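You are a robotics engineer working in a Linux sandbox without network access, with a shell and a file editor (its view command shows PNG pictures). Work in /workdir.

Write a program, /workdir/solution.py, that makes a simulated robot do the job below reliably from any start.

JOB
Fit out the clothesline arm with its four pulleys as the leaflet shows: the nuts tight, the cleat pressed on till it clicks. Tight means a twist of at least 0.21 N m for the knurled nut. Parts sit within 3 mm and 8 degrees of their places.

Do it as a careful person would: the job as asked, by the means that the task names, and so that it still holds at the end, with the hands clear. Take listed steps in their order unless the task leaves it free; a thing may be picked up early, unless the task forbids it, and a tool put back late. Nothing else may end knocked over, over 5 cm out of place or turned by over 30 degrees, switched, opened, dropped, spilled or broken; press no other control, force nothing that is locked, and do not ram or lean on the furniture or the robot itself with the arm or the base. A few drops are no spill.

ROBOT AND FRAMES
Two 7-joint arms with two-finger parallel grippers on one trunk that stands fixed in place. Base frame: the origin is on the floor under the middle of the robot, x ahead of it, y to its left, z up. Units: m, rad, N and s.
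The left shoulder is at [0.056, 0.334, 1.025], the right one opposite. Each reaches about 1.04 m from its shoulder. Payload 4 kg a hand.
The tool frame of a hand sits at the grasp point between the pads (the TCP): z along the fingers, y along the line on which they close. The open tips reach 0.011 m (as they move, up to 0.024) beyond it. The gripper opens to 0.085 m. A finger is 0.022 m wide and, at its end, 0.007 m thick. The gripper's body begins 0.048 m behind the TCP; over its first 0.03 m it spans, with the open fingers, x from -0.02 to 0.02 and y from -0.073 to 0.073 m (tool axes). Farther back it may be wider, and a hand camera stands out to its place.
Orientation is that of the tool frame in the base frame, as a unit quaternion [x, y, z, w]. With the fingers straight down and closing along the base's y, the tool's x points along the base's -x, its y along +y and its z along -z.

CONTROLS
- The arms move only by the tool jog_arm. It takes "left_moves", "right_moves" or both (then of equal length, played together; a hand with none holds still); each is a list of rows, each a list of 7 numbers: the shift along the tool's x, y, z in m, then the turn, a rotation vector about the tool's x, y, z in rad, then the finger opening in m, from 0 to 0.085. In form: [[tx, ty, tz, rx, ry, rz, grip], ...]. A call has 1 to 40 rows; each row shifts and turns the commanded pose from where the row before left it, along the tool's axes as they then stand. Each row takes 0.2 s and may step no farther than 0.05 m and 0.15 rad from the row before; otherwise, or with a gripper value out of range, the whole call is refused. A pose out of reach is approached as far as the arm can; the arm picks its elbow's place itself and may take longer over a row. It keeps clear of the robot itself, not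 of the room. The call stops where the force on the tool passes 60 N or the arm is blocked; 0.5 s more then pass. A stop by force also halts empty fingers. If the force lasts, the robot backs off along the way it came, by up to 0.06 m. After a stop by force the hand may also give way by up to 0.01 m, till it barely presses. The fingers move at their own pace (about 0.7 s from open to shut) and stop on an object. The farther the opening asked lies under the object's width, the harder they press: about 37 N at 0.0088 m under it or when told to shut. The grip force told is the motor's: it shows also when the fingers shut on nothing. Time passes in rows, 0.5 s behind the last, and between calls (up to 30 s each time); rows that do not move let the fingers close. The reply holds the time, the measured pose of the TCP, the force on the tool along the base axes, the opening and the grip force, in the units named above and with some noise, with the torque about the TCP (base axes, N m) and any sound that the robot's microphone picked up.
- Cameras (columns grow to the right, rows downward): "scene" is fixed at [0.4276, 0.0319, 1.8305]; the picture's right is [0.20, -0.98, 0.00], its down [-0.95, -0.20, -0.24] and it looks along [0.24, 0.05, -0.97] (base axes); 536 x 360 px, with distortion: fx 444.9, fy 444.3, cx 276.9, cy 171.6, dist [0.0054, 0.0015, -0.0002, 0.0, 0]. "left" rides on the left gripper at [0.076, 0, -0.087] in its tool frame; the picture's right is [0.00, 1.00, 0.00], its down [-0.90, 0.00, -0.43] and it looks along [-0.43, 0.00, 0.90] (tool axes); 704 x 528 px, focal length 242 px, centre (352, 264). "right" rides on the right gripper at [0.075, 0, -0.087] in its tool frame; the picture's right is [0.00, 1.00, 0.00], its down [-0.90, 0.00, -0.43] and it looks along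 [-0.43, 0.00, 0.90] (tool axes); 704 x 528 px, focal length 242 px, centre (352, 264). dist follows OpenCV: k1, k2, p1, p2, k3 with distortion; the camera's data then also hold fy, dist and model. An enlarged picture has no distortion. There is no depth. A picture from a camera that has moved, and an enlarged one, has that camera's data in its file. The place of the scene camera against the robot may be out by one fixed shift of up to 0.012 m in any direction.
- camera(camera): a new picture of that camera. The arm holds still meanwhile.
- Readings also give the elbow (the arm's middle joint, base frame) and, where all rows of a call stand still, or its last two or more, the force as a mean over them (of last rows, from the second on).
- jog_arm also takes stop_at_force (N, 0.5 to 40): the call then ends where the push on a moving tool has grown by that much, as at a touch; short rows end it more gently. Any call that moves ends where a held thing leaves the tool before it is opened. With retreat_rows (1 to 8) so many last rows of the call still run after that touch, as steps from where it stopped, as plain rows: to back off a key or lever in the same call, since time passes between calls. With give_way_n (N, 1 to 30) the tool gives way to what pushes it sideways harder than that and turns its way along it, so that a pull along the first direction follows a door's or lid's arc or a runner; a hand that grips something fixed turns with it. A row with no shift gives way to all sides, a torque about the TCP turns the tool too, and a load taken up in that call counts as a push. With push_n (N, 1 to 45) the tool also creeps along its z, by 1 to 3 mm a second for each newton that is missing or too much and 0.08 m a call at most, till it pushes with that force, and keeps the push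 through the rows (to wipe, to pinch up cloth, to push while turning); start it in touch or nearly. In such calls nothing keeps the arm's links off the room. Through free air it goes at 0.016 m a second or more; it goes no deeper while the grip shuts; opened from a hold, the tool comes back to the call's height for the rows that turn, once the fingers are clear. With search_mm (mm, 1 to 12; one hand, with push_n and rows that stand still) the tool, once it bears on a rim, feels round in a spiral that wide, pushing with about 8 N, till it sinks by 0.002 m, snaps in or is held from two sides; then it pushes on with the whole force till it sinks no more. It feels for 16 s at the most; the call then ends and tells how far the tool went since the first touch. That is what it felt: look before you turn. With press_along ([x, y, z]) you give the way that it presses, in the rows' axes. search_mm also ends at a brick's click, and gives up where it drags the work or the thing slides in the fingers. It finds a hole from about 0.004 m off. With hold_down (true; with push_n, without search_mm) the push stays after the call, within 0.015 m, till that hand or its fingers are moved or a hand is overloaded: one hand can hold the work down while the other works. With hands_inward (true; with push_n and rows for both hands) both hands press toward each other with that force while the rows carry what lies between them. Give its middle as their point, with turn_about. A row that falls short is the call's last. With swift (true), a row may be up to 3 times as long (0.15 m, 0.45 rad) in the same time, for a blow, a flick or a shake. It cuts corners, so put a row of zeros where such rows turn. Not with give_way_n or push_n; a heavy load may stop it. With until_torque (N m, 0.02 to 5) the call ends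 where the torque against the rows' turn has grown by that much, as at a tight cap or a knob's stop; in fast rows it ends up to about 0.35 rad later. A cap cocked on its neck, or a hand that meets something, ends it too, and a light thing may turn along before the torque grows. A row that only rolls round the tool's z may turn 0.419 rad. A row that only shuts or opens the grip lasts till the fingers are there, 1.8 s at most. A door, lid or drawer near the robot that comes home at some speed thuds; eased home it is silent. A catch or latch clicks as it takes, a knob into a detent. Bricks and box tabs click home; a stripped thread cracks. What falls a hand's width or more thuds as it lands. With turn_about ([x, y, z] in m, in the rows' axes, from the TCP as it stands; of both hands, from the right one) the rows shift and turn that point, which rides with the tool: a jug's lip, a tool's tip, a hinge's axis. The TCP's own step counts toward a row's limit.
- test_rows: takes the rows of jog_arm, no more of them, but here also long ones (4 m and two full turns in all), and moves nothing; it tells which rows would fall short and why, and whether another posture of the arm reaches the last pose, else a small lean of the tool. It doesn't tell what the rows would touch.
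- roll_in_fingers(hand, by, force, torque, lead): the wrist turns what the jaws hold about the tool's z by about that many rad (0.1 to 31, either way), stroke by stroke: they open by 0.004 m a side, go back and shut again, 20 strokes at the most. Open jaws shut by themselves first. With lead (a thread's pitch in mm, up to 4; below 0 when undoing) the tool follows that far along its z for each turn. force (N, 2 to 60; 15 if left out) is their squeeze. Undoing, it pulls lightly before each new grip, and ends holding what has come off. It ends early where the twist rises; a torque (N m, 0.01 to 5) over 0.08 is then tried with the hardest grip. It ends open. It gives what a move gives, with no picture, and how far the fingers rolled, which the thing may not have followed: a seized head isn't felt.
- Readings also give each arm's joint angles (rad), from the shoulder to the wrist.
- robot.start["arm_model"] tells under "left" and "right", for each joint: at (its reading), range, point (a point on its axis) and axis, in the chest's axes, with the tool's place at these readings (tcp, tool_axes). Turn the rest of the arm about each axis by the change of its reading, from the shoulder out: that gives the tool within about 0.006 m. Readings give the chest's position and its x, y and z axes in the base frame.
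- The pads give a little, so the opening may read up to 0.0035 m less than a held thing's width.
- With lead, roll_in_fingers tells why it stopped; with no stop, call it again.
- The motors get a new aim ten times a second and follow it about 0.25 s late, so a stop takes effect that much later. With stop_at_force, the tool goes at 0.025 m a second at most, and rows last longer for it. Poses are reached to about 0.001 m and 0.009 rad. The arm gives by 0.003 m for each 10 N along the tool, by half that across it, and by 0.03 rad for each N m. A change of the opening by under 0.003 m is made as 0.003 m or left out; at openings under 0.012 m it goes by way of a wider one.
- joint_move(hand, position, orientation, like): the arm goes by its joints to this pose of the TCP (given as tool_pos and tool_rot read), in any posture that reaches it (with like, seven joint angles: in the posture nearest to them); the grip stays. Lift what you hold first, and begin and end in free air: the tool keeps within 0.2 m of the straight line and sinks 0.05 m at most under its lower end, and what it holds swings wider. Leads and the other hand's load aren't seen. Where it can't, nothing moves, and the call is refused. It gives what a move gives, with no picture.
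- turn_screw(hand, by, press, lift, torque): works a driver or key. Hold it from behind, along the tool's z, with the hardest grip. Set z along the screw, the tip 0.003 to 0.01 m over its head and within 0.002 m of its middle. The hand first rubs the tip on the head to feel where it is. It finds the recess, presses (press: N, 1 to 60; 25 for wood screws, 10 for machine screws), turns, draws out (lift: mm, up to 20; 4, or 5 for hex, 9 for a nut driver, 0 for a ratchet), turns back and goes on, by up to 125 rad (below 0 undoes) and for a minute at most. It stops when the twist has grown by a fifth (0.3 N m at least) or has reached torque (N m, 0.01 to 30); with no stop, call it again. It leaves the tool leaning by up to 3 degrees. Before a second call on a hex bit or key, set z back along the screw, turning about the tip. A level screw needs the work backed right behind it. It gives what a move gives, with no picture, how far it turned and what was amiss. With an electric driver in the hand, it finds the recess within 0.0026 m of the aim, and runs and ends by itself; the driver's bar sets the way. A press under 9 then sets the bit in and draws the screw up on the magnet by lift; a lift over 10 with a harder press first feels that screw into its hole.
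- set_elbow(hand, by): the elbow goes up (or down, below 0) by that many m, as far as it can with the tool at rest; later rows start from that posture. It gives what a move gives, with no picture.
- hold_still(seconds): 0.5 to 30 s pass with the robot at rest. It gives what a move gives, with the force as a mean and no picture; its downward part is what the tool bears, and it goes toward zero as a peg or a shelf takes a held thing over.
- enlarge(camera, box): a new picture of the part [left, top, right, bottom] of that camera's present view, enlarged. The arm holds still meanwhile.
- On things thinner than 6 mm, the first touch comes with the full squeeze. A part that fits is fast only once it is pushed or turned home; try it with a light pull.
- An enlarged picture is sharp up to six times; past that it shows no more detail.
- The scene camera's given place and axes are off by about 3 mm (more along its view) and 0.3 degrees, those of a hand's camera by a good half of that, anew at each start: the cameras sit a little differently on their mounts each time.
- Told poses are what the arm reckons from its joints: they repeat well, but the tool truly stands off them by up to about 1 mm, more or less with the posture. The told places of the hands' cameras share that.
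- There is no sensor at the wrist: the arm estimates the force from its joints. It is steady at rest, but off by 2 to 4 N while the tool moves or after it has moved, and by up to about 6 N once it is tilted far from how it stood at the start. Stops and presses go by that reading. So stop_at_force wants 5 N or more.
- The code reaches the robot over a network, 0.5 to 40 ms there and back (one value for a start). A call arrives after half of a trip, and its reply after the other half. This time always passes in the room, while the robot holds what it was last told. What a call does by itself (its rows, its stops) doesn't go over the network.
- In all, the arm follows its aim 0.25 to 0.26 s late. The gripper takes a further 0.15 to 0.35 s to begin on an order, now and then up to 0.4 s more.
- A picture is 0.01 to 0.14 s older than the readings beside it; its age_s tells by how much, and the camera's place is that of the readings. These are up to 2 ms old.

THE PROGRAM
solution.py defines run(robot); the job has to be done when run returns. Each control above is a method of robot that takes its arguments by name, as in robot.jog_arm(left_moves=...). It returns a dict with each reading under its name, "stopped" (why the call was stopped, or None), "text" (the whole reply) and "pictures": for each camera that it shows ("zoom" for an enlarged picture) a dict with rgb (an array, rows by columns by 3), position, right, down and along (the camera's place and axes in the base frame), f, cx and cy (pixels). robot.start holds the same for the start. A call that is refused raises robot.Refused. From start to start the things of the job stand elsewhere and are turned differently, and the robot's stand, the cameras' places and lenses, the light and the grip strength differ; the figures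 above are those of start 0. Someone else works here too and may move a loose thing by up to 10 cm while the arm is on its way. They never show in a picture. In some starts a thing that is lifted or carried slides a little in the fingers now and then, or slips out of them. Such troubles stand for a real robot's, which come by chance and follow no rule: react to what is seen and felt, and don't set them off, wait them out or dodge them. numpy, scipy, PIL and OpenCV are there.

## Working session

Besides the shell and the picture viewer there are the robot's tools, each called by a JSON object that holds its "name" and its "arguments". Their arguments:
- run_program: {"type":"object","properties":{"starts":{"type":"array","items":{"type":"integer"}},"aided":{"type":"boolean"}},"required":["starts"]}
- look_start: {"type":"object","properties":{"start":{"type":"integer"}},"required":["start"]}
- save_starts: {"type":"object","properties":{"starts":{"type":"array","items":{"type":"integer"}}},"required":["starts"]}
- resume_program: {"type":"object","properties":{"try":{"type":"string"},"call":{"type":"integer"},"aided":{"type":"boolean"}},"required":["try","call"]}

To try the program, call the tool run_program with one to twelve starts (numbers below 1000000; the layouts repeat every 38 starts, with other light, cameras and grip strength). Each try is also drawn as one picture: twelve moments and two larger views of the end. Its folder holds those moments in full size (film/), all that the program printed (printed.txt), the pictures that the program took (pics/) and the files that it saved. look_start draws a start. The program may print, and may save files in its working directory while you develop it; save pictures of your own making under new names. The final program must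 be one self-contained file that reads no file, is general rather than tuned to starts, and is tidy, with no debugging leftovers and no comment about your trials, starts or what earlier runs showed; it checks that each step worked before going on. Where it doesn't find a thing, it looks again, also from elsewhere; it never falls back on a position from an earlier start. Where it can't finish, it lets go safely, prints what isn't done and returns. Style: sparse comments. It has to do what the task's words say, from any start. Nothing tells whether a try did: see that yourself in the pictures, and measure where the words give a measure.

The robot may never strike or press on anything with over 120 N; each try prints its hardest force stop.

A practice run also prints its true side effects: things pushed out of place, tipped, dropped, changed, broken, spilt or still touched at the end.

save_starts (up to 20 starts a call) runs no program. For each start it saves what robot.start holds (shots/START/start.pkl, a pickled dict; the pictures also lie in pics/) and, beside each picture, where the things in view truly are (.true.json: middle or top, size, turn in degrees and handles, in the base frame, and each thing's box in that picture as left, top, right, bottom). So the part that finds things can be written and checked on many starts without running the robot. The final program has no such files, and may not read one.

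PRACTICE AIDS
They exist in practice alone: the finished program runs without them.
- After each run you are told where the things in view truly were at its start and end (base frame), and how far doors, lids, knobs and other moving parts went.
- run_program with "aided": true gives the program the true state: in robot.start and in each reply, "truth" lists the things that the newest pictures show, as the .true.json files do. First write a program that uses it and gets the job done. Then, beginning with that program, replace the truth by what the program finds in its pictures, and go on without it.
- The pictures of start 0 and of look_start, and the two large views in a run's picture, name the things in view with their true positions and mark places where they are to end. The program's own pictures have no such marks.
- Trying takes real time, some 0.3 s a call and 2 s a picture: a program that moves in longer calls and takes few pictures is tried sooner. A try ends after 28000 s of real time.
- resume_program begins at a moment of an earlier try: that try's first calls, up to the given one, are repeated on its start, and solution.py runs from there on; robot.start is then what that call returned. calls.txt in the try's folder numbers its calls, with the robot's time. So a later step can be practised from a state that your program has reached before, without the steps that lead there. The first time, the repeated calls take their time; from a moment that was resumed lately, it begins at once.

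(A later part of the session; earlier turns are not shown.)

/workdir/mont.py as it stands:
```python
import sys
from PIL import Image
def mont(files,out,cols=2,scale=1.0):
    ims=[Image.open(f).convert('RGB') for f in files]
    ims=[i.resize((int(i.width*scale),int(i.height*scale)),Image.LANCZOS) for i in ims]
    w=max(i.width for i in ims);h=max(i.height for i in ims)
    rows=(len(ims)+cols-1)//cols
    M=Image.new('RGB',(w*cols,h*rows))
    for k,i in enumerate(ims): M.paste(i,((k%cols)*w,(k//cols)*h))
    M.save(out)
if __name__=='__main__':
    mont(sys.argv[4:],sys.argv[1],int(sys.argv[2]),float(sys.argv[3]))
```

```bash
cd /workdir; P=runs/003_start0/pics; ls $P | tr '\n' ' '; python3 mont.py /tmp/a.png 3 0.8 $(ls $P/*zoom.png | head -6); python3 mont.py /tmp/b.png 3 0.8 $(ls $P/*zoom.png | tail -6); python3 mont.py /tmp/c.png 2 1 $P/001_left.png $P/009_left.png $P/013_right.png $P/021_right.png
```

```text
000_left.json 000_left.png 000_right.json 000_right.png 000_scene.json 000_scene.png 002_left.json 002_left.png 003_zoom.json 003_zoom.png 004_left.json 004_left.png 005_zoom.json 005_zoom.png 008_left.json 008_left.png 009_zoom.json 009_zoom.png 011_left.json 011_left.png 012_zoom.json 012_zoom.png 016_left.json 016_left.png 017_zoom.json 017_zoom.png 019_left.json 019_left.png 020_zoom.json 020_zoom.png 024_right.json 024_right.png 025_zoom.json 025_zoom.png 026_right.json 026_right.png 027_zoom.json 027_zoom.png 029_right.json 029_right.png 030_zoom.json 030_zoom.png 033_right.json 033_right.png 034_zoom.json 034_zoom.png 036_right.json 036_right.png 037_zoom.json 037_zoom.png 040_right.json 040_right.png 041_zoom.json 041_zoom.png Traceback (most recent call last):
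  File "/workdir/mont.py", line 12, in <module>
    mont(sys.argv[4:],sys.argv[1],int(sys.argv[2]),float(sys.argv[3]))
    ~~~~^^^^^^^^^^^^^^^^^^^^^^^^^^^^^^^^^^^^^^^^^^^^^^^^^^^^^^^^^^^^^^
  File "/workdir/mont.py", line 4, in mont
    ims=[Image.open(f).convert('RGB') for f in files]
         ~~~~~~~~~~^^^
    fp = builtins.open(filename, "rb")
FileNotFoundError: [Errno 2] No such file or directory: 'runs/003_start0/pics/001_left.png'
```

View /tmp/a.png

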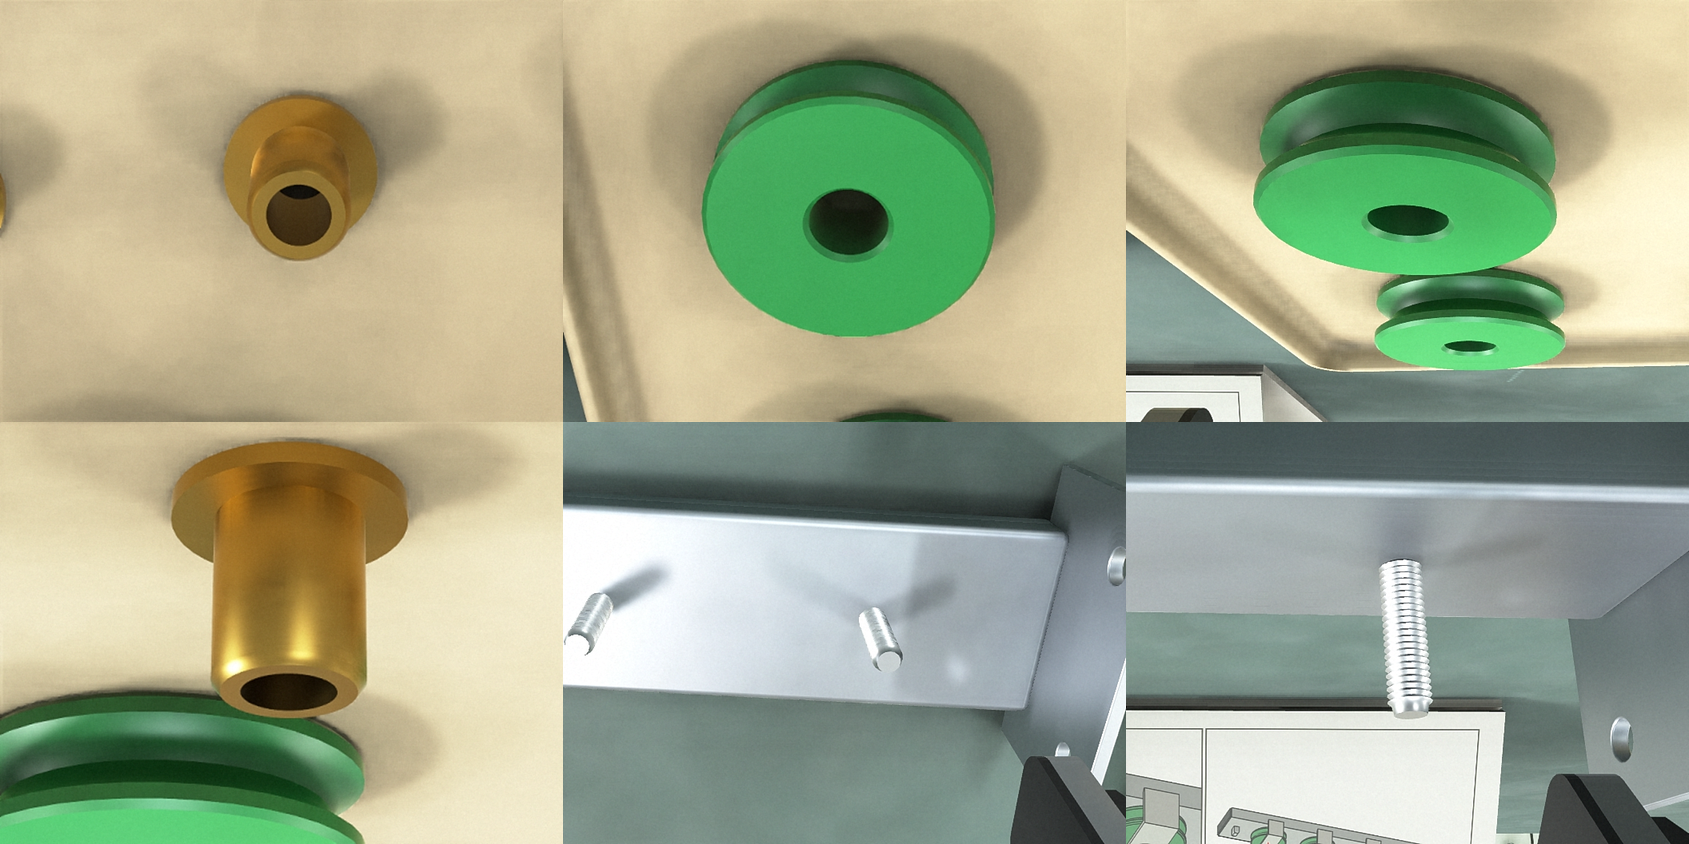

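View /tmp/b.png

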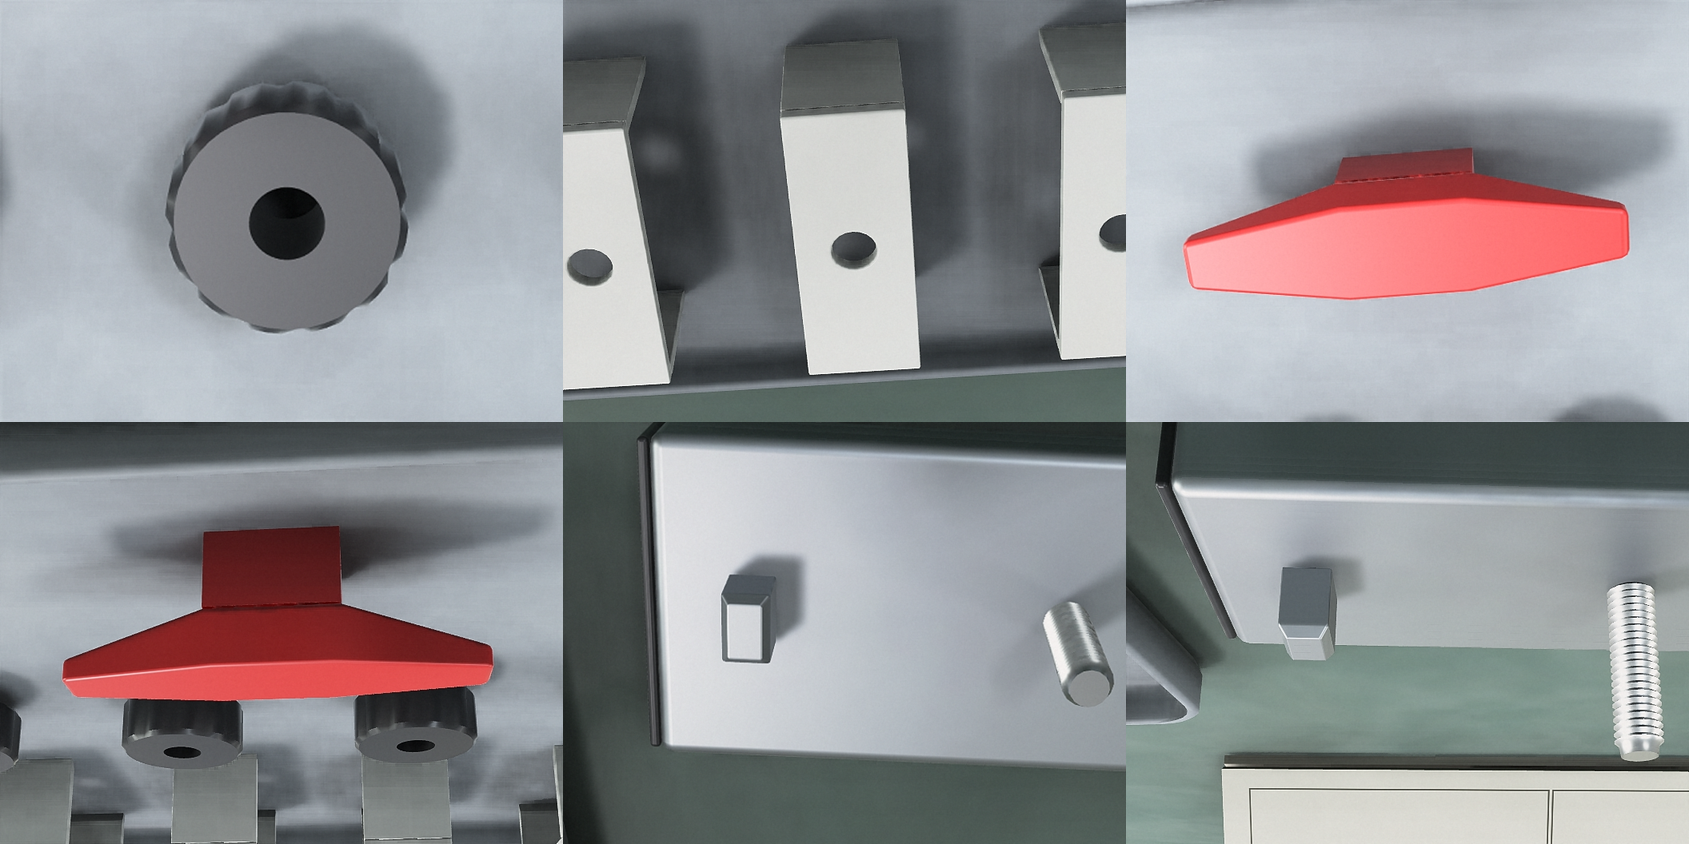

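View /tmp/c.png

```text
The path /tmp/c.png does not exist. Please provide a valid path.
```

```bash
cd /workdir; P=runs/003_start0/pics; python3 mont.py /tmp/c.png 2 1 $P/002_left.png $P/016_left.png $P/024_right.png $P/036_right.png; cat $P/017_zoom.json; echo; cat $P/016_left.json; ls runs/003_start0; cat runs/003_start0/calls.txt | head -20
```

```text
{"position": [0.6269, 0.1732, 0.9566], "right": [-0.0051, 1.0, 0.003], "down": [0.9056, 0.0033, 0.424], "along": [0.424, 0.0049, -0.9056], "f": 891.0, "cx": 239.6, "cy": 295.3, "age_s": 0.1}
{"position": [0.6269, 0.1731, 0.9565], "right": [-0.005, 1.0, 0.003], "down": [0.9057, 0.0032, 0.4239], "along": [0.4239, 0.0048, -0.9057], "f": 241.7, "cx": 352.0, "cy": 264.0, "age_s": 0.103}calls.txt
film
film.png
pics
printed.txt
solution.py
1 2.7 s jog_arm
2 2.7 s camera
3 2.8 s enlarge
4 2.8 s camera
5 2.9 s enlarge
6 6.0 s jog_arm
7 6.0 s camera
8 6.1 s enlarge
9 7.0 s jog_arm
10 7.0 s camera
11 7.1 s enlarge
12 9.7 s jog_arm
13 12.3 s jog_arm
14 12.3 s camera
15 12.3 s enlarge
16 14.8 s jog_arm
17 14.8 s camera
18 14.9 s enlarge
19 18.2 s jog_arm
20 21.1 s jog_arm
```

View /tmp/c.png

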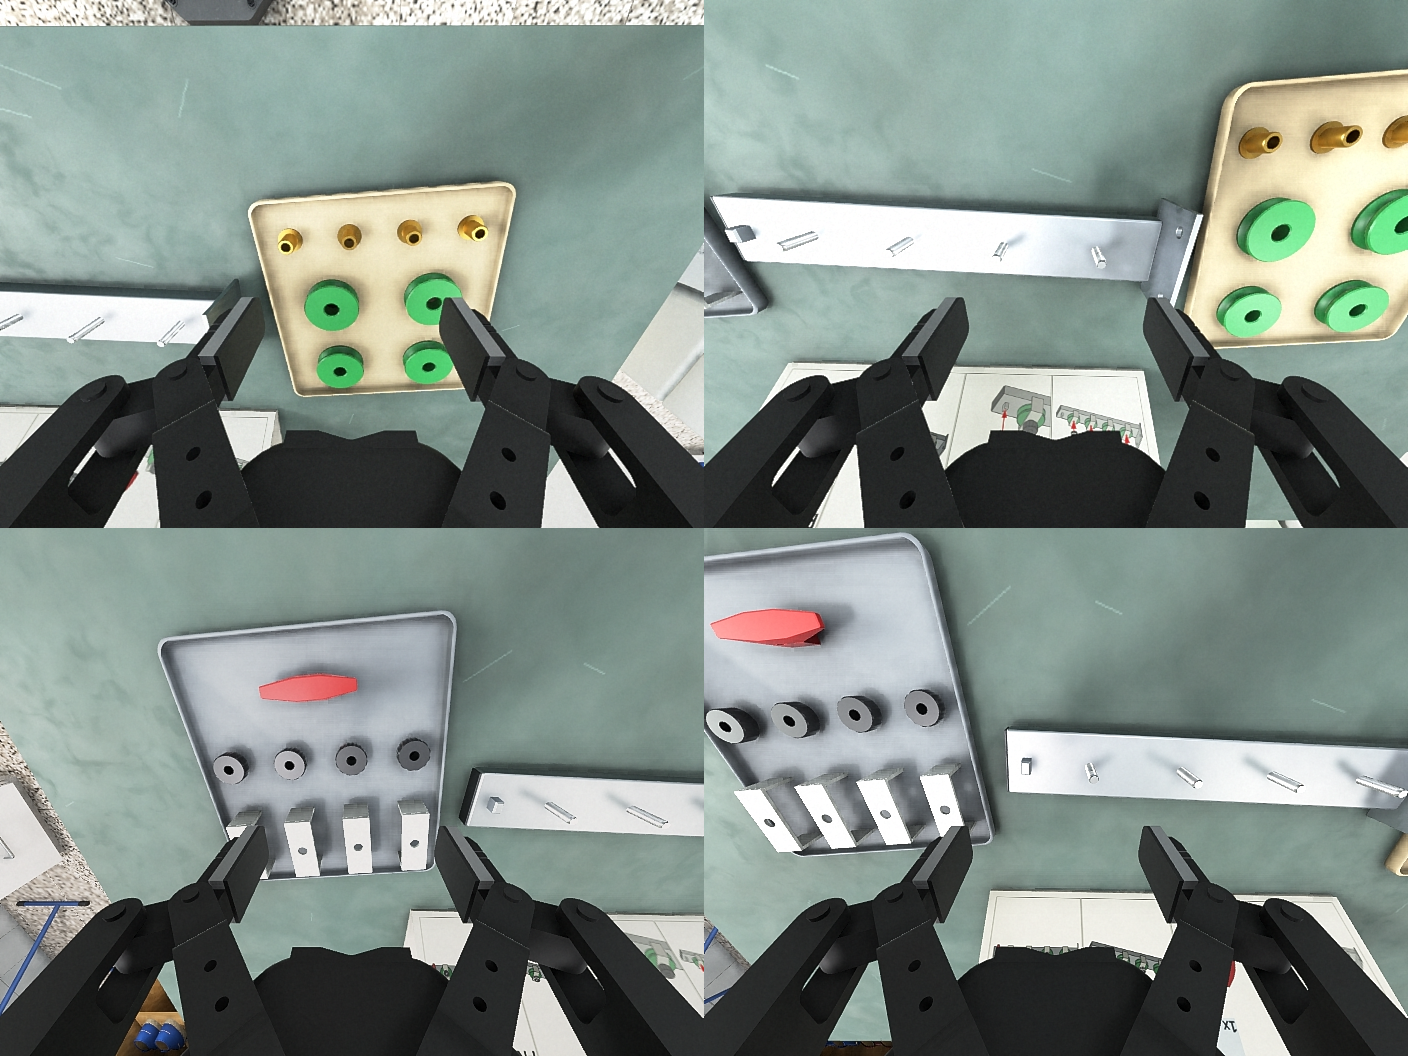

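```bash
cd /workdir; cat > dev/geo.py <<'E'
import json,numpy as np,cv2
from PIL import Image
def load(f):
    c=json.load(open(f[:-4]+'.json'));c={k:(np.array(v) if isinstance(v,list) else v) for k,v in c.items()}
    c['rgb']=np.array(Image.open(f).convert('RGB'));return c
def ray(c,u,v):
    d=c['along']+c['right']*(u-c['cx'])/c['f']+c['down']*(v-c['cy'])/c['f'];return d/np.linalg.norm(d)
def hit(c,u,v,z):
    d=ray(c,u,v);return c['position']+d*(z-c['position'][2])/d[2]
def tri(obs):
    A=np.zeros((3,3));b=np.zeros(3)
    for c,u,v in obs:
        d=ray(c,u,v);M=np.eye(3)-np.outer(d,d);A+=M;b+=M@c['position']
    return np.linalg.solve(A,b)
def proj(c,P):
    d=np.asarray(P)-c['position'];z=d@c['along']
    return np.stack([c['cx']+c['f']*(d@c['right'])/z,c['cy']+c['f']*(d@c['down'])/z],-1)
E
python3 - <<'E'
import sys;sys.path.insert(0,'dev')
from geo import *
np.set_printoptions(precision=1,suppress=True)
P='runs/003_start0/pics/'
Z=[load(P+n+'_zoom.png') for n in '003 005 009 012 017 020 025 027 030 034 037 041'.split()]
def o(i,x,y):
    k=i%6;return (Z[i],(x-563*(k%3))/.8,(y-422*(k//3))/.8)
def h(a,z): return hit(*a,z/1e3)*1e3
print('stud1 tip',tri([o(4,887,661),o(5,1412,713)])*1e3)
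print('stud4 tip',tri([o(10,1090,687),o(11,1640,752)])*1e3)
print('peg top corners',tri([o(10,727,604),o(11,1289,640)])*1e3,tri([o(10,762,604),o(11,1323,640)])*1e3,tri([o(10,725,660),o(11,1291,659)])*1e3,tri([o(10,761,660),o(11,1324,659)])*1e3)
print('peg base',tri([o(10,729,575),o(11,1283,568)])*1e3,tri([o(10,775,576),o(11,1331,569)])*1e3)
print('arm corners',tri([o(10,660,446),o(11,1176,487)])*1e3,tri([o(10,665,745),o(11,1240,641)])*1e3)
print('bush top',tri([o(0,299,215),o(3,290,692)])*1e3)
print('bush bore',h(o(0,267,215),763)-h(o(0,332,215),763),'od',h(o(0,252,215),763)-h(o(0,346,215),763),h(o(3,211,672),761.5)-h(o(3,367,672),761.5),'fl',h(o(0,223,176),746)-h(o(0,378,176),746))
print('pulley',tri([o(1,848,222),o(2,1407,221)])*1e3,h(o(1,809,222),758)-h(o(1,889,222),758),h(o(1,803,222),759)-h(o(1,894,222),759),h(o(1,702,215),758)-h(o(1,995,215),758))
print('nut',h(o(6,287,223),760),h(o(6,249,223),760)-h(o(6,325,223),760),h(o(6,174,223),760)-h(o(6,401,223),760))
print('guard',h(o(7,854,249),773),h(o(7,831,249),773)-h(o(7,877,249),773),[h(o(7,*p),773) for p in [(781,119),(904,109),(920,367),(810,374)]])
a=[tri([o(8,*p),o(9,*q)])*1e3 for p,q in [((1185,246),(63,678)),((1193,289),(75,697)),((1627,209),(493,666)),((1628,253),(487,683)),((1342,158),(204,532)),((1473,149),(339,526)),((1336,183),(202,607)),((1475,173),(342,603)),((1350,208),(212,665)),((1468,198),(340,660)),((1352,299),(212,702))]]
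for x in a: print('cleat',x)
E
```

```text
stud1 tip [708.  209.5 784.9]
stud4 tip [696.3 -32.3 784.7]
peg top corners [688.2 -88.7 768.5] [688.2 -83.2 768.5] [698.2 -90.  767.8] [698.2 -84.3 767.8]
peg base [687.1 -90.  756.4] [687.3 -82.3 756.5]
arm corners [ 665.5 -100.7  754.7] [ 719.5 -104.1  755.5]
bush top [619.1 379.3 759.3]
bush bore [-0.  -8.8  0. ] od [ -0.  -12.7   0. ] [ -0.1 -13.4   0. ] fl [ -0.  -22.5   0. ]
pulley [692.7 361.  754.5] [ -0. -15.   0.] [ -0.  -16.9   0. ] [ -0.1 -54.6   0. ]
nut [ 650.5 -218.5  760. ] [-0.  -8.7  0. ] [ -0.  -25.9   0. ]
guard [ 732.8 -212.2  773. ] [-0.  -9.3  0. ] [array([ 702.1, -226.3,  773. ]), array([ 699.9, -203.1,  773. ]), array([ 764.1, -197.8,  773. ]), array([ 766. , -221.2,  773. ])]
cleat [ 593.3 -286.7  765.8]
cleat [ 600.6 -286.   766.4]
cleat [ 587.  -215.6  766.8]
cleat [ 594.5 -215.1  766.7]
cleat [ 585.3 -262.9  742.8]
cleat [ 583.8 -240.1  742.7]
cleat [ 585.7 -262.8  756.6]
cleat [ 584.  -239.9  756.9]
cleat [ 586.8 -260.4  766.4]
cleat [ 585.2 -240.7  766.4]
cleat [ 602.3 -261.1  766.7]
```

```bash
cd /workdir; python3 - <<'E'
import json,numpy as np
for s in range(20):
    t=json.load(open(f'shots/{s}/pics/000_scene.true.json'))['things']
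    a=[o for o in t if o['name']=='clothesline arm'][0]
    c=np.array(a['centre'][:2]);y=np.radians(a['yaw']);u=np.array([np.cos(y),np.sin(y)])
    st=[c+u*k for k in(-.13,-.05,.03,.11,.165)]
    L=np.array([.056,.334]);R=np.array([.056,-.334])
    mx=lambda n,S:max(np.linalg.norm(np.array(o['centre'][:2])-S) for o in t if o['name']==n)
    print(s,'L',np.round([np.linalg.norm(p-L) for p in st],2),'R',np.round([np.linalg.norm(p-R) for p in st],2),'worst',round(max(min(np.linalg.norm(p-L),np.linalg.norm(p-R)) for p in st[:4]),3),'pul %.3f guard %.3f'%(mx('line pulley',L),mx('line guard',R)))
E
cat > dev/base1.py <<'E'
import numpy as np, pickle
from scipy.spatial.transform import Rotation as Rot
np.set_printoptions(precision=4,suppress=True,linewidth=200)
def axes(a,t=0):
    ca,sa,ct,st=np.cos(a),np.sin(a),np.cos(t),np.sin(t)
    return np.array([[ca*ct,sa,ca*st],[sa*ct,-ca,sa*st],[st,0,-ct]])
def tip(w):
    return 0.011+np.sqrt(0.0575**2-(0.037-(0.085-w)/2)**2)-0.044
class H:
    def __init__(s,robot,side):
        s.r=robot;s.side=side;s.sg=1 if side=='left' else -1;s.a=None;s.upd(robot.start)
        s.g=min(0.085,s.w)
    def upd(s,r):
        s.last=r
        s.p=np.array(r[s.side+'_tool_pos']);s.R=Rot.from_quat(r[s.side+'_tool_rot']).as_matrix()
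        s.w=r[s.side+'_grip_width'];s.f=np.array(r[s.side+'_ft_force']);s.tq=np.array(r[s.side+'_ft_torque']);s.q=np.array(r[s.side+'_joint angles'])
        a=np.arctan2(s.R[0,1],-s.R[1,1]);ref=-s.sg*s.q[6]
        s.a=ref+(a-ref+np.pi)%(2*np.pi)-np.pi
        s.t=np.arctan2(s.R[2,0],-s.R[2,2])
    def rows(s,p,a,t,step=0.04,g=None):
        g=s.g if g is None else g
        d=np.array(p)-s.p
        n=max(1,int(np.ceil(max(np.linalg.norm(d)/step,np.hypot(a-s.a,t-s.t)/0.13))))
        out=[];Rc=s.R
        for i in range(1,n+1):
            Rn=axes(s.a+(a-s.a)*i/n,s.t+(t-s.t)*i/n)
            out.append([*(Rc.T@d/n),*Rot.from_matrix(Rc.T@Rn).as_rotvec(),g]);Rc=Rn
        return [[float(v) for v in r] for r in out]
    def jog(s,rows,**k):
        for i in range(0,len(rows),40):
            r=s.r.jog_arm(**{s.side+'_moves':rows[i:i+40]},**k);s.upd(r)
        s.g=rows[-1][6]
        return r
    def extra(s,r):
        return [l for l in r['text'].split('\n') if not l.startswith(('left_','right_','chest','clock'))]
    def go(s,p,a=None,t=None,step=0.04,g=None,**k):
        a=s.a if a is None else a;t=s.t if t is None else t
        r=s.jog(s.rows(p,a,t,step,g),**k)
        print(s.side,'go',np.round(p,4),'err',np.round((s.p-p)*1e3,1),'rot',np.round(Rot.from_matrix(s.R@axes(a,t).T).as_rotvec(),3),'F',s.f,s.tq,'w',s.w,r['stopped'],r['clock'],'q',np.round(s.q,2),s.extra(r))
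        return r
    def grip(s,g):
        r=s.jog([[0,0,0,0,0,0,g]]);print(s.side,'grip',g,s.w,r[s.side+'_gripper_force'],s.p,s.f,r['clock']);return r
    def still(s,t=0.5):
        r=s.r.hold_still(seconds=t);s.upd(r);print(s.side,'still',s.p,s.f,s.tq,s.w);return r
    def zoom(s,P,half):
        pos=s.p+s.R@[0.076,0,-0.087];al=s.R@[-0.43,0,0.903];dn=s.R@[-0.903,0,-0.43];ri=s.R[:,1]
        d=np.array(P)-pos;z=d@al
        u=352+241.7*(d@ri)/z;v=264+241.7*(d@dn)/z
        h=half*241.7/z
        box=[max(0,int(u-h*4/3)),max(0,int(v-h)),min(704,int(u+h*4/3)),min(528,int(v+h))]
        return s.r.enlarge(camera=s.side,box=box)
E
cat > dev/e2.py <<'E'
def run(robot):
    L=H(robot,'left');R=H(robot,'right')
    print(L.a,R.a)
    R.go([0.45,-0.35,1.0],0,0)
    L.go([0.60,0.38,0.93],0,0.44)
    robot.camera(camera='left')
    # gripper profile seen by the right camera
    L.go([0.52,0.02,0.95],np.pi/2,0)
    R.go([0.52,-0.22,0.97],np.pi/2,1.1)
    for g in (0.085,0.06,0.036,0.014):
        L.grip(g);R.zoom([0.52,0.02,1.0],0.1)
    L.go([0.52,0.02,0.95],0,0)
    R.zoom([0.52,0.02,1.02],0.12)
    R.go([0.45,-0.35,1.0],0,0)
    a=np.radians(-93)
    c=np.array([0.703,0.079,0]);u=np.array([np.cos(a),np.sin(a),0])
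    P=c-0.01*u
    L.go(P+[0,0,0.85],a,0,g=0.075)
    L.go(P+[0,0,0.744+tip(0.056)],a,0,step=0.02)
    L.still()
    L.grip(0.0)
    L.still()
    robot.camera(camera='left')
    L.go(L.p+[0,0,0.01],step=0.003,stop_at_force=25)
    L.still(1)
    robot.enlarge(camera='scene',box=[190,100,370,220])
    L.go(L.p+[-0.07,0,0],step=0.01,stop_at_force=25)
    L.go(L.p+[0,0,-0.01],step=0.003,stop_at_force=25)
    L.grip(0.075)
    L.go(L.p+[0,0,0.1])
    r=robot.camera(camera='scene');print(r['truth'][0])
E
cat dev/base1.py dev/e2.py > solution.py
```

```text
0 L [0.67 0.68 0.71 0.74 0.76] R [0.85 0.8  0.75 0.71 0.68] worst 0.709 pul 0.727 guard 0.697
1 L [0.66 0.66 0.67 0.69 0.71] R [0.89 0.83 0.77 0.72 0.68] worst 0.694 pul 0.656 guard 0.693
2 L [0.63 0.66 0.7  0.75 0.78] R [0.8  0.75 0.72 0.69 0.67] worst 0.702 pul 0.657 guard 0.684
3 L [0.71 0.74 0.76 0.8  0.83] R [0.87 0.83 0.79 0.75 0.73] worst 0.764 pul 0.726 guard 0.734
4 L [0.65 0.67 0.7  0.73 0.76] R [0.81 0.76 0.72 0.68 0.65] worst 0.695 pul 0.659 guard 0.678
5 L [0.61 0.63 0.66 0.7  0.73] R [0.82 0.77 0.73 0.69 0.67] worst 0.692 pul 0.641 guard 0.695
6 L [0.57 0.61 0.66 0.72 0.76] R [0.78 0.75 0.72 0.7  0.69] worst 0.699 pul 0.636 guard 0.617
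7 L [0.54 0.57 0.62 0.67 0.7 ] R [0.76 0.71 0.68 0.65 0.63] worst 0.645 pul 0.599 guard 0.571
8 L [0.53 0.55 0.58 0.62 0.65] R [0.8  0.75 0.7  0.66 0.63] worst 0.623 pul 0.594 guard 0.589
9 L [0.66 0.7  0.74 0.79 0.82] R [0.86 0.83 0.8  0.78 0.77] worst 0.779 pul 0.709 guard 0.716
10 L [0.53 0.55 0.57 0.6  0.63] R [0.75 0.69 0.63 0.58 0.54] worst 0.576 pul 0.586 guard 0.571
11 L [0.54 0.59 0.63 0.69 0.73] R [0.68 0.64 0.6  0.57 0.56] worst 0.601 pul 0.525 guard 0.575
12 L [0.59 0.63 0.67 0.71 0.75] R [0.73 0.68 0.64 0.61 0.59] worst 0.644 pul 0.632 guard 0.615
13 L [0.64 0.66 0.69 0.72 0.75] R [0.8  0.74 0.69 0.65 0.63] worst 0.688 pul 0.693 guard 0.653
14 L [0.57 0.59 0.62 0.65 0.68] R [0.82 0.77 0.72 0.68 0.65] worst 0.654 pul 0.641 guard 0.635
15 L [0.73 0.77 0.81 0.85 0.89] R [0.8  0.76 0.73 0.71 0.7 ] worst 0.762 pul 0.680 guard 0.731
16 L [0.67 0.68 0.69 0.72 0.74] R [0.87 0.81 0.76 0.71 0.68] worst 0.71 pul 0.661 guard 0.665
17 L [0.58 0.62 0.67 0.72 0.76] R [0.65 0.61 0.57 0.54 0.52] worst 0.605 pul 0.583 guard 0.561
18 L [0.71 0.75 0.8  0.85 0.89] R [0.76 0.73 0.71 0.69 0.69] worst 0.729 pul 0.736 guard 0.707
19 L [0.66 0.7  0.74 0.79 0.82] R [0.81 0.78 0.75 0.72 0.71] worst 0.739 pul 0.743 guard 0.705
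```

{"name": "run_program", "arguments": {"starts": [0], "aided": true}}

```text
start 0: the program ran to its end; ended at 49 s after 30 calls; force stops 0; side effects: none; picture: runs/004_start0/film.png
truly, at the start (base frame, m): clothesline arm middle [0.703, 0.079, 0.77], turned -93.0 degrees; pulley bush middle [0.613, 0.486, 0.753], turned -86.0 degrees; line pulley middle [0.771, 0.467, 0.751], turned -86.0 degrees; line guard middle [0.731, -0.159, 0.758], turned -85.0 degrees; pulley bush middle [0.617, 0.432, 0.753], turned -86.0 degrees; line pulley middle [0.778, 0.367, 0.751], turned -86.0 degrees; line guard middle [0.735, -0.213, 0.758], turned -85.0 degrees; pulley bush middle [0.621, 0.378, 0.753], turned -86.0 degrees; line pulley middle [0.685, 0.46, 0.751], turned -86.0 degrees; line guard middle [0.739, -0.267, 0.758], turned -85.0 degrees; pulley bush middle [0.625, 0.324, 0.753], turned -86.0 degrees; line pulley middle [0.692, 0.361, 0.751], turned -86.0 degrees; line guard middle [0.744, -0.32, 0.758], turned -85.0 degrees; knurled nut middle [0.648, -0.166, 0.752], turned -85.0 degrees; knurled nut middle [0.652, -0.219, 0.752], turned -85.0 degrees; knurled nut middle [0.657, -0.273, 0.752], turned -85.0 degrees
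truly, at the end (base frame, m): clothesline arm middle [0.633, 0.079, 0.77], turned -93.0 degrees; pulley bush middle [0.613, 0.486, 0.753], turned -86.0 degrees; line pulley middle [0.771, 0.467, 0.751], turned -86.0 degrees; line guard middle [0.731, -0.159, 0.758], turned -85.0 degrees; pulley bush middle [0.617, 0.432, 0.753], turned -86.0 degrees; line pulley middle [0.778, 0.367, 0.751], turned -86.0 degrees; line guard middle [0.735, -0.213, 0.758], turned -85.0 degrees; pulley bush middle [0.621, 0.378, 0.753], turned -86.0 degrees; line pulley middle [0.685, 0.46, 0.751], turned -86.0 degrees; line guard middle [0.739, -0.267, 0.758], turned -85.0 degrees; pulley bush middle [0.625, 0.324, 0.753], turned -86.0 degrees; line pulley middle [0.692, 0.361, 0.751], turned -86.0 degrees; line guard middle [0.744, -0.32, 0.758], turned -85.0 degrees; knurled nut middle [0.648, -0.166, 0.752], turned -85.0 degrees; knurled nut middle [0.652, -0.219, 0.752], turned -85.0 degrees; knurled nut middle [0.657, -0.273, 0.752], turned -85.0 degrees
-0.7 -0.5] 22.9
left go [0.52 0.02 0.95] err [ 0.  -0.2  0.7] rot [ 0.004 -0.002  0.002] F [ 0.6 -1.9 -0.6] [ 0.29  0.22 -0.11] w 0.0145 None 26.1 q [ 0.66  0.65  0.13  1.24 -0.08  1.26 -0.54] ["left joints allow a turn about the tool's z of: [4.189, -2.967]"]
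right go [ 0.45 -0.35  1.  ] err [-0.7 -0.5  1.2] rot [-0.006  0.004 -0.006] F [ 0.4 -0.2 -0.9] [ 0.05  0.26 -0.03] w 0.0853 None 29.8 q [ 0.03  0.24  0.11  1.73 -0.02  1.18  0.08] ["right joints allow a turn about the tool's z of: [3.316, -3.142]"]
left go [0.7035 0.089  0.85  ] err [ 0.5 -0.8 -0.5] rot [-0.003  0.006  0.   ] F [ 0.2 -1.  -0.4] [0.06 0.02 0.13] w 0.0757 None 33.0 q [ 0.3   1.13 -0.22  0.6   0.2   1.42  1.2 ] ["left joints allow a turn about the tool's z of: [1.92, -4.538]"]
left go [0.7035 0.089  0.7639] err [ 0.3 -0.4  0.6] rot [-0.    -0.003  0.   ] F [-1.2 -1.5 -1.3] [ 0.23 -0.18 -0.05] w 0.0757 None 34.6 q [ 0.3   1.21 -0.21  0.72  0.21  1.23  1.18] ["left joints allow a turn about the tool's z of: [2.094, -4.538]"]
left still [0.7034 0.0886 0.7641] [-1.2 -1.5 -1.4] [ 0.21 -0.19 -0.1 ] 0.0757
left grip 0.0 0.058 36.6 [0.703  0.0885 0.7641] [-2.6  0.1  0.5] 37.4
left still [0.703  0.0884 0.764 ] [-2.4 -0.3  0.1] [ 0.09 -0.28 -0.06] 0.058
left go [0.703  0.0884 0.774 ] err [-0.2  0.6  0.1] rot [ 0.003 -0.    -0.   ] F [-0.8 -1.4 -7.9] [ 0.18 -0.1  -0.24] w 0.058 None 40.0 q [ 0.3   1.19 -0.21  0.72  0.21  1.25  1.18] ["left joints allow a turn about the tool's z of: [2.094, -4.538]"]
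left still [0.7029 0.089  0.7731] [-0.5 -1.2 -8. ] [ 0.18 -0.08 -0.17] 0.058
left go [0.6329 0.089  0.7731] err [0.3 0.  1.1] rot [0. 0. 0.] F [-0.3 -1.2 -8.3] [ 0.39 -0.03 -0.04] w 0.058 None 44.9 q [ 0.3   1.02 -0.22  1.12  0.22  1.02  1.1 ] ["left joints allow a turn about the tool's z of: [2.269, -4.887]"]
left go [0.6332 0.089  0.7642] err [ 0.   0.  -0.1] rot [ 0.  0. -0.] F [-0.1 -1.5 -7.8] [ 0.3   0.01 -0.04] w 0.058 None 46.2 q [ 0.3   1.03 -0.22  1.12  0.22  1.    1.1 ] ["left joints allow a turn about the tool's z of: [2.269, -4.887]"]
left grip 0.075 0.0757 0.0 [0.6333 0.0888 0.7637] [-0.7 -1.1 -1.1] 47.3
left go [0.6333 0.0888 0.8637] err [-0.7  0.5  0.3] rot [-0.    -0.006  0.   ] F [ 1.4 -1.8 -0.7] [ 0.33  0.43 -0.09] w 0.0757 None 48.5 q [ 0.29  0.91 -0.24  1.05  0.2   1.2   1.11] ["left joints allow a turn about the tool's z of: [2.269, -4.712]"]
{'name': 'clothesline arm', 'centre': [0.633, 0.079, 0.77], 'size': [0.37, 0.09, 0.06], 'yaw': -93.0, 'tilt': 0, 'foot_top_z': [0.74, 0.8]}
```

```bash
cd /workdir; P=runs/004_start0/pics; ls $P | grep png| tr '\n' ' '; cut -c1-260 runs/004_start0/printed.txt | head -14; python3 mont.py /tmp/a.png 3 0.8 $(ls $P/*zoom.png | head -5) $(ls $P/*left.png | sed -n 2p)
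```

```text
000_left.png 000_right.png 000_scene.png 005_left.png 010_zoom.png 012_zoom.png 014_zoom.png 016_zoom.png 019_zoom.png 028_left.png 031_zoom.png 037_scene.png -3.1415926535897936 3.141592653589793
right go [ 0.45 -0.35  1.  ] err [ 0.1 -0.5 -1.4] rot [ 0.004  0.004 -0.006] F [ 0.3 -1.4 -2.5] [ 0.23  0.27 -0.03] w 0.0853 None 5.6 q [ 0.03  0.24  0.12  1.74 -0.04  1.17  0.09] ["right joints allow a turn about the tool's z of: [3.316, -3.142]"]
left go [0.6  0.38 0.93] err [ 0.4 -0.1  0.4] rot [-0.004 -0.001 -0.001] F [-1.  -1.9  0. ] [ 0.33 -0.06  0.19] w 0.0853 None 11.1 q [-0.27  0.42 -0.2   1.84  0.07  0.44  0.06] ["left joints allow a turn about the tool's z of: [4.014, -4.189]"]
left go [0.52 0.02 0.95] err [ 0.5  0.2 -2. ] rot [0.01  0.001 0.006] F [ 0.2 -1.1 -1.8] [ 0.19  0.2  -0.02] w 0.0853 None 14.3 q [ 0.86  0.69  0.52  1.24 -0.33  1.29 -1.93] ["left joints allow a turn about the tool's z of: [5.76, -1.396]"]
right go [ 0.52 -0.22  0.97] err [-0.6  1.4 -0.5] rot [-0.004 -0.008  0.01 ] F [ 0.9  1.5 -4.4] [ 0.29 -0.15  0.15] w 0.0853 None 18.1 q [-0.72  0.82 -0.62  1.67 -0.69  1.16  2.2 ] ["right joints allow a turn about the tool's z of: [5.585, -2.443]"]
left grip 0.085 0.0853 0.0 [0.5202 0.0198 0.948 ] [ 0.5 -0.8 -0.5] 18.8
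left grip 0.06 0.0603 0.0 [0.5201 0.0198 0.9479] [ 0.5 -0.8 -0.6] 20.2
left grip 0.036 0.0365 0.1 [0.5201 0.0198 0.9479] [ 0.5 -0.7 -0.5] 21.5
left grip 0.014 0.0145 0.0 [0.5201 0.0198 0.9479] [ 0.5 -0.7 -0.5] 22.9
left go [0.52 0.02 0.95] err [ 0.  -0.2  0.7] rot [ 0.004 -0.002  0.002] F [ 0.6 -1.9 -0.6] [ 0.29  0.22 -0.11] w 0.0145 None 26.1 q [ 0.66  0.65  0.13  1.24 -0.08  1.26 -0.54] ["left joints allow a turn about the tool's z of: [4.189, -2.967]"]
right go [ 0.45 -0.35  1.  ] err [-0.7 -0.5  1.2] rot [-0.006  0.004 -0.006] F [ 0.4 -0.2 -0.9] [ 0.05  0.26 -0.03] w 0.0853 None 29.8 q [ 0.03  0.24  0.11  1.73 -0.02  1.18  0.08] ["right joints allow a turn about the tool's z of: [3.316, -3.142]"]
left go [0.7035 0.089  0.85  ] err [ 0.5 -0.8 -0.5] rot [-0.003  0.006  0.   ] F [ 0.2 -1.  -0.4] [0.06 0.02 0.13] w 0.0757 None 33.0 q [ 0.3   1.13 -0.22  0.6   0.2   1.42  1.2 ] ["left joints allow a turn about the tool's z of: [1.92, -4.538]"]
left go [0.7035 0.089  0.7639] err [ 0.3 -0.4  0.6] rot [-0.    -0.003  0.   ] F [-1.2 -1.5 -1.3] [ 0.23 -0.18 -0.05] w 0.0757 None 34.6 q [ 0.3   1.21 -0.21  0.72  0.21  1.23  1.18] ["left joints allow a turn about the tool's z of: [2.094, -4.538]"]
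left still [0.7034 0.0886 0.7641] [-1.2 -1.5 -1.4] [ 0.21 -0.19 -0.1 ] 0.0757
```

View /tmp/a.png

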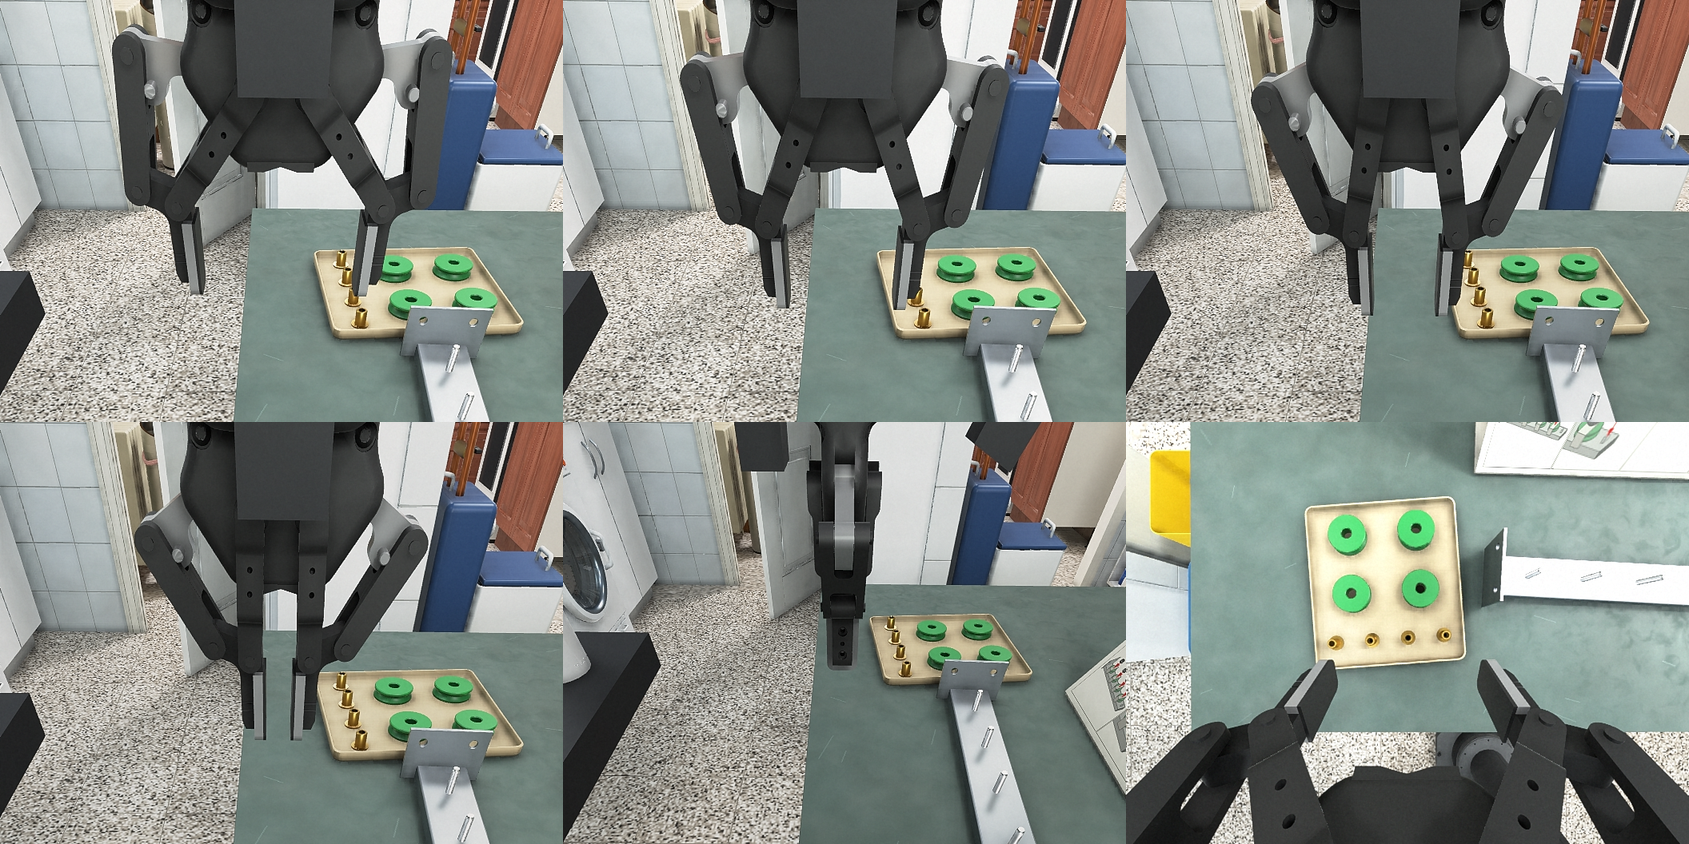

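```bash
cd /workdir; cat > dev/e3.py <<'E'
def run(robot):
    L=H(robot,'left');R=H(robot,'right')
    T={}
    for o in robot.start['truth']: T.setdefault(o['name'],[]).append(o)
    log=[]
    def snap(h,P,half,tag):
        h.jog([[0,0,0,0,0,0,h.g]]*2)
        r=h.zoom(P,half) if half else robot.camera(camera=h.side)
        c=list(r['pictures'].values())[0]
        log.append(dict(tag=tag,side=h.side,P=np.array(P),p=h.p,R=h.R,q=h.q,pic=c,truth=r.get('truth')))
    R.go([0.45,-0.40,1.0],0,0.44)
    L.go([0.50,0.38,1.0],0,0.44)
    pul=min(T['line pulley'],key=lambda o:o['centre'][0]);P=np.array(pul['centre'])+[0,0,0.0075]
    for a,t in [(-2.2,0),(-1.1,0),(0,0),(1.1,0),(2.2,0),(0,0.5),(-1,0.5),(1,0.5),(0,-0.3)]:
        L.go(P+[0,0,0.05],a,t);snap(L,P,0.034,'cal')
    L.go(P+[0,0,0.11],0,0);snap(L,P,0.034,'cal')
    L.go(P+[0,0,0.11],0,0.44);snap(L,P,0.034,'cal')
    B=np.array(T['pulley bush'][1]['centre'])+[0,0,0.0095]
    for a,t in [(0,0),(-0.5,0.5),(1.5,0)]:
        L.go(B+[0,0,0.05],a,t);snap(L,B,0.02,'bush')
    A=T['clothesline arm'][0];a=np.radians(A['yaw'])
    c=np.array(A['centre']);c[2]=0.788;u=np.array([np.cos(a),np.sin(a),0])
    for k,a,t in [(-.13,0,0),(-.13,1.5,0),(-.13,-1.5,0),(-.13,0,0.5),(-.05,0,0),(-.05,-0.4,0.5),(.03,-0.4,0.3),(.11,-0.5,0.5),(.11,0.2,0.5)]:
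        S=c+u*k
        L.go(S+[-0.035*np.cos(a),-0.035*np.sin(a),0.05],a,t);snap(L,S-[0,0,0.012],0.045,'stud');snap(L,S-[0,0,0.012],0.02,'studz')
    L.go(c+[-0.08,0,0.15],0,0.44);snap(L,c,0,'arm');snap(L,c-[0,0,0.03],0.17,'armz')
    L.go([0.45,0.4,1.0],0,0.44)
    nut=min(T['knurled nut'],key=lambda o:-o['centre'][1]);P=np.array(nut['centre'])+[0,0,0.008]
    for a,t in [(-2.2,0),(-1.1,0),(0,0),(1.1,0),(2.2,0),(0,0.5),(-1,0.5),(1,0.5),(0,-0.3)]:
        R.go(P+[0,0,0.055],a,t);snap(R,P,0.022,'nut')
    R.go(P+[0,0,0.11],0,0);snap(R,P,0.034,'nut')
    G=np.array(T['line guard'][1]['centre'])+[0,0,0.0145]
    for a,t in [(0,0.5),(1.57,0),(-1.57,0),(0,0)]:
        R.go(G+[-0.02,0,0.05],a,t);snap(R,G,0.042,'guard')
    C=np.array([0.594,-0.251,0.768])
    for a,t in [(0,0.5),(1.57,0),(-1.57,0),(0,0)]:
        R.go(C+[0,0,0.05],a,t);snap(R,C,0.042,'cleat')
    S=c+u*0.165-[0,0,0.02]
    for a,t in [(0,0.5),(1.57,0),(0,0)]:
        R.go(S+[-0.035*np.cos(a),-0.035*np.sin(a),0.06],a,t);snap(R,S,0.042,'peg')
    pickle.dump(log,open('log.pkl','wb'))
E
cat dev/base1.py dev/e3.py > solution.py
```

```text
(no output)
```

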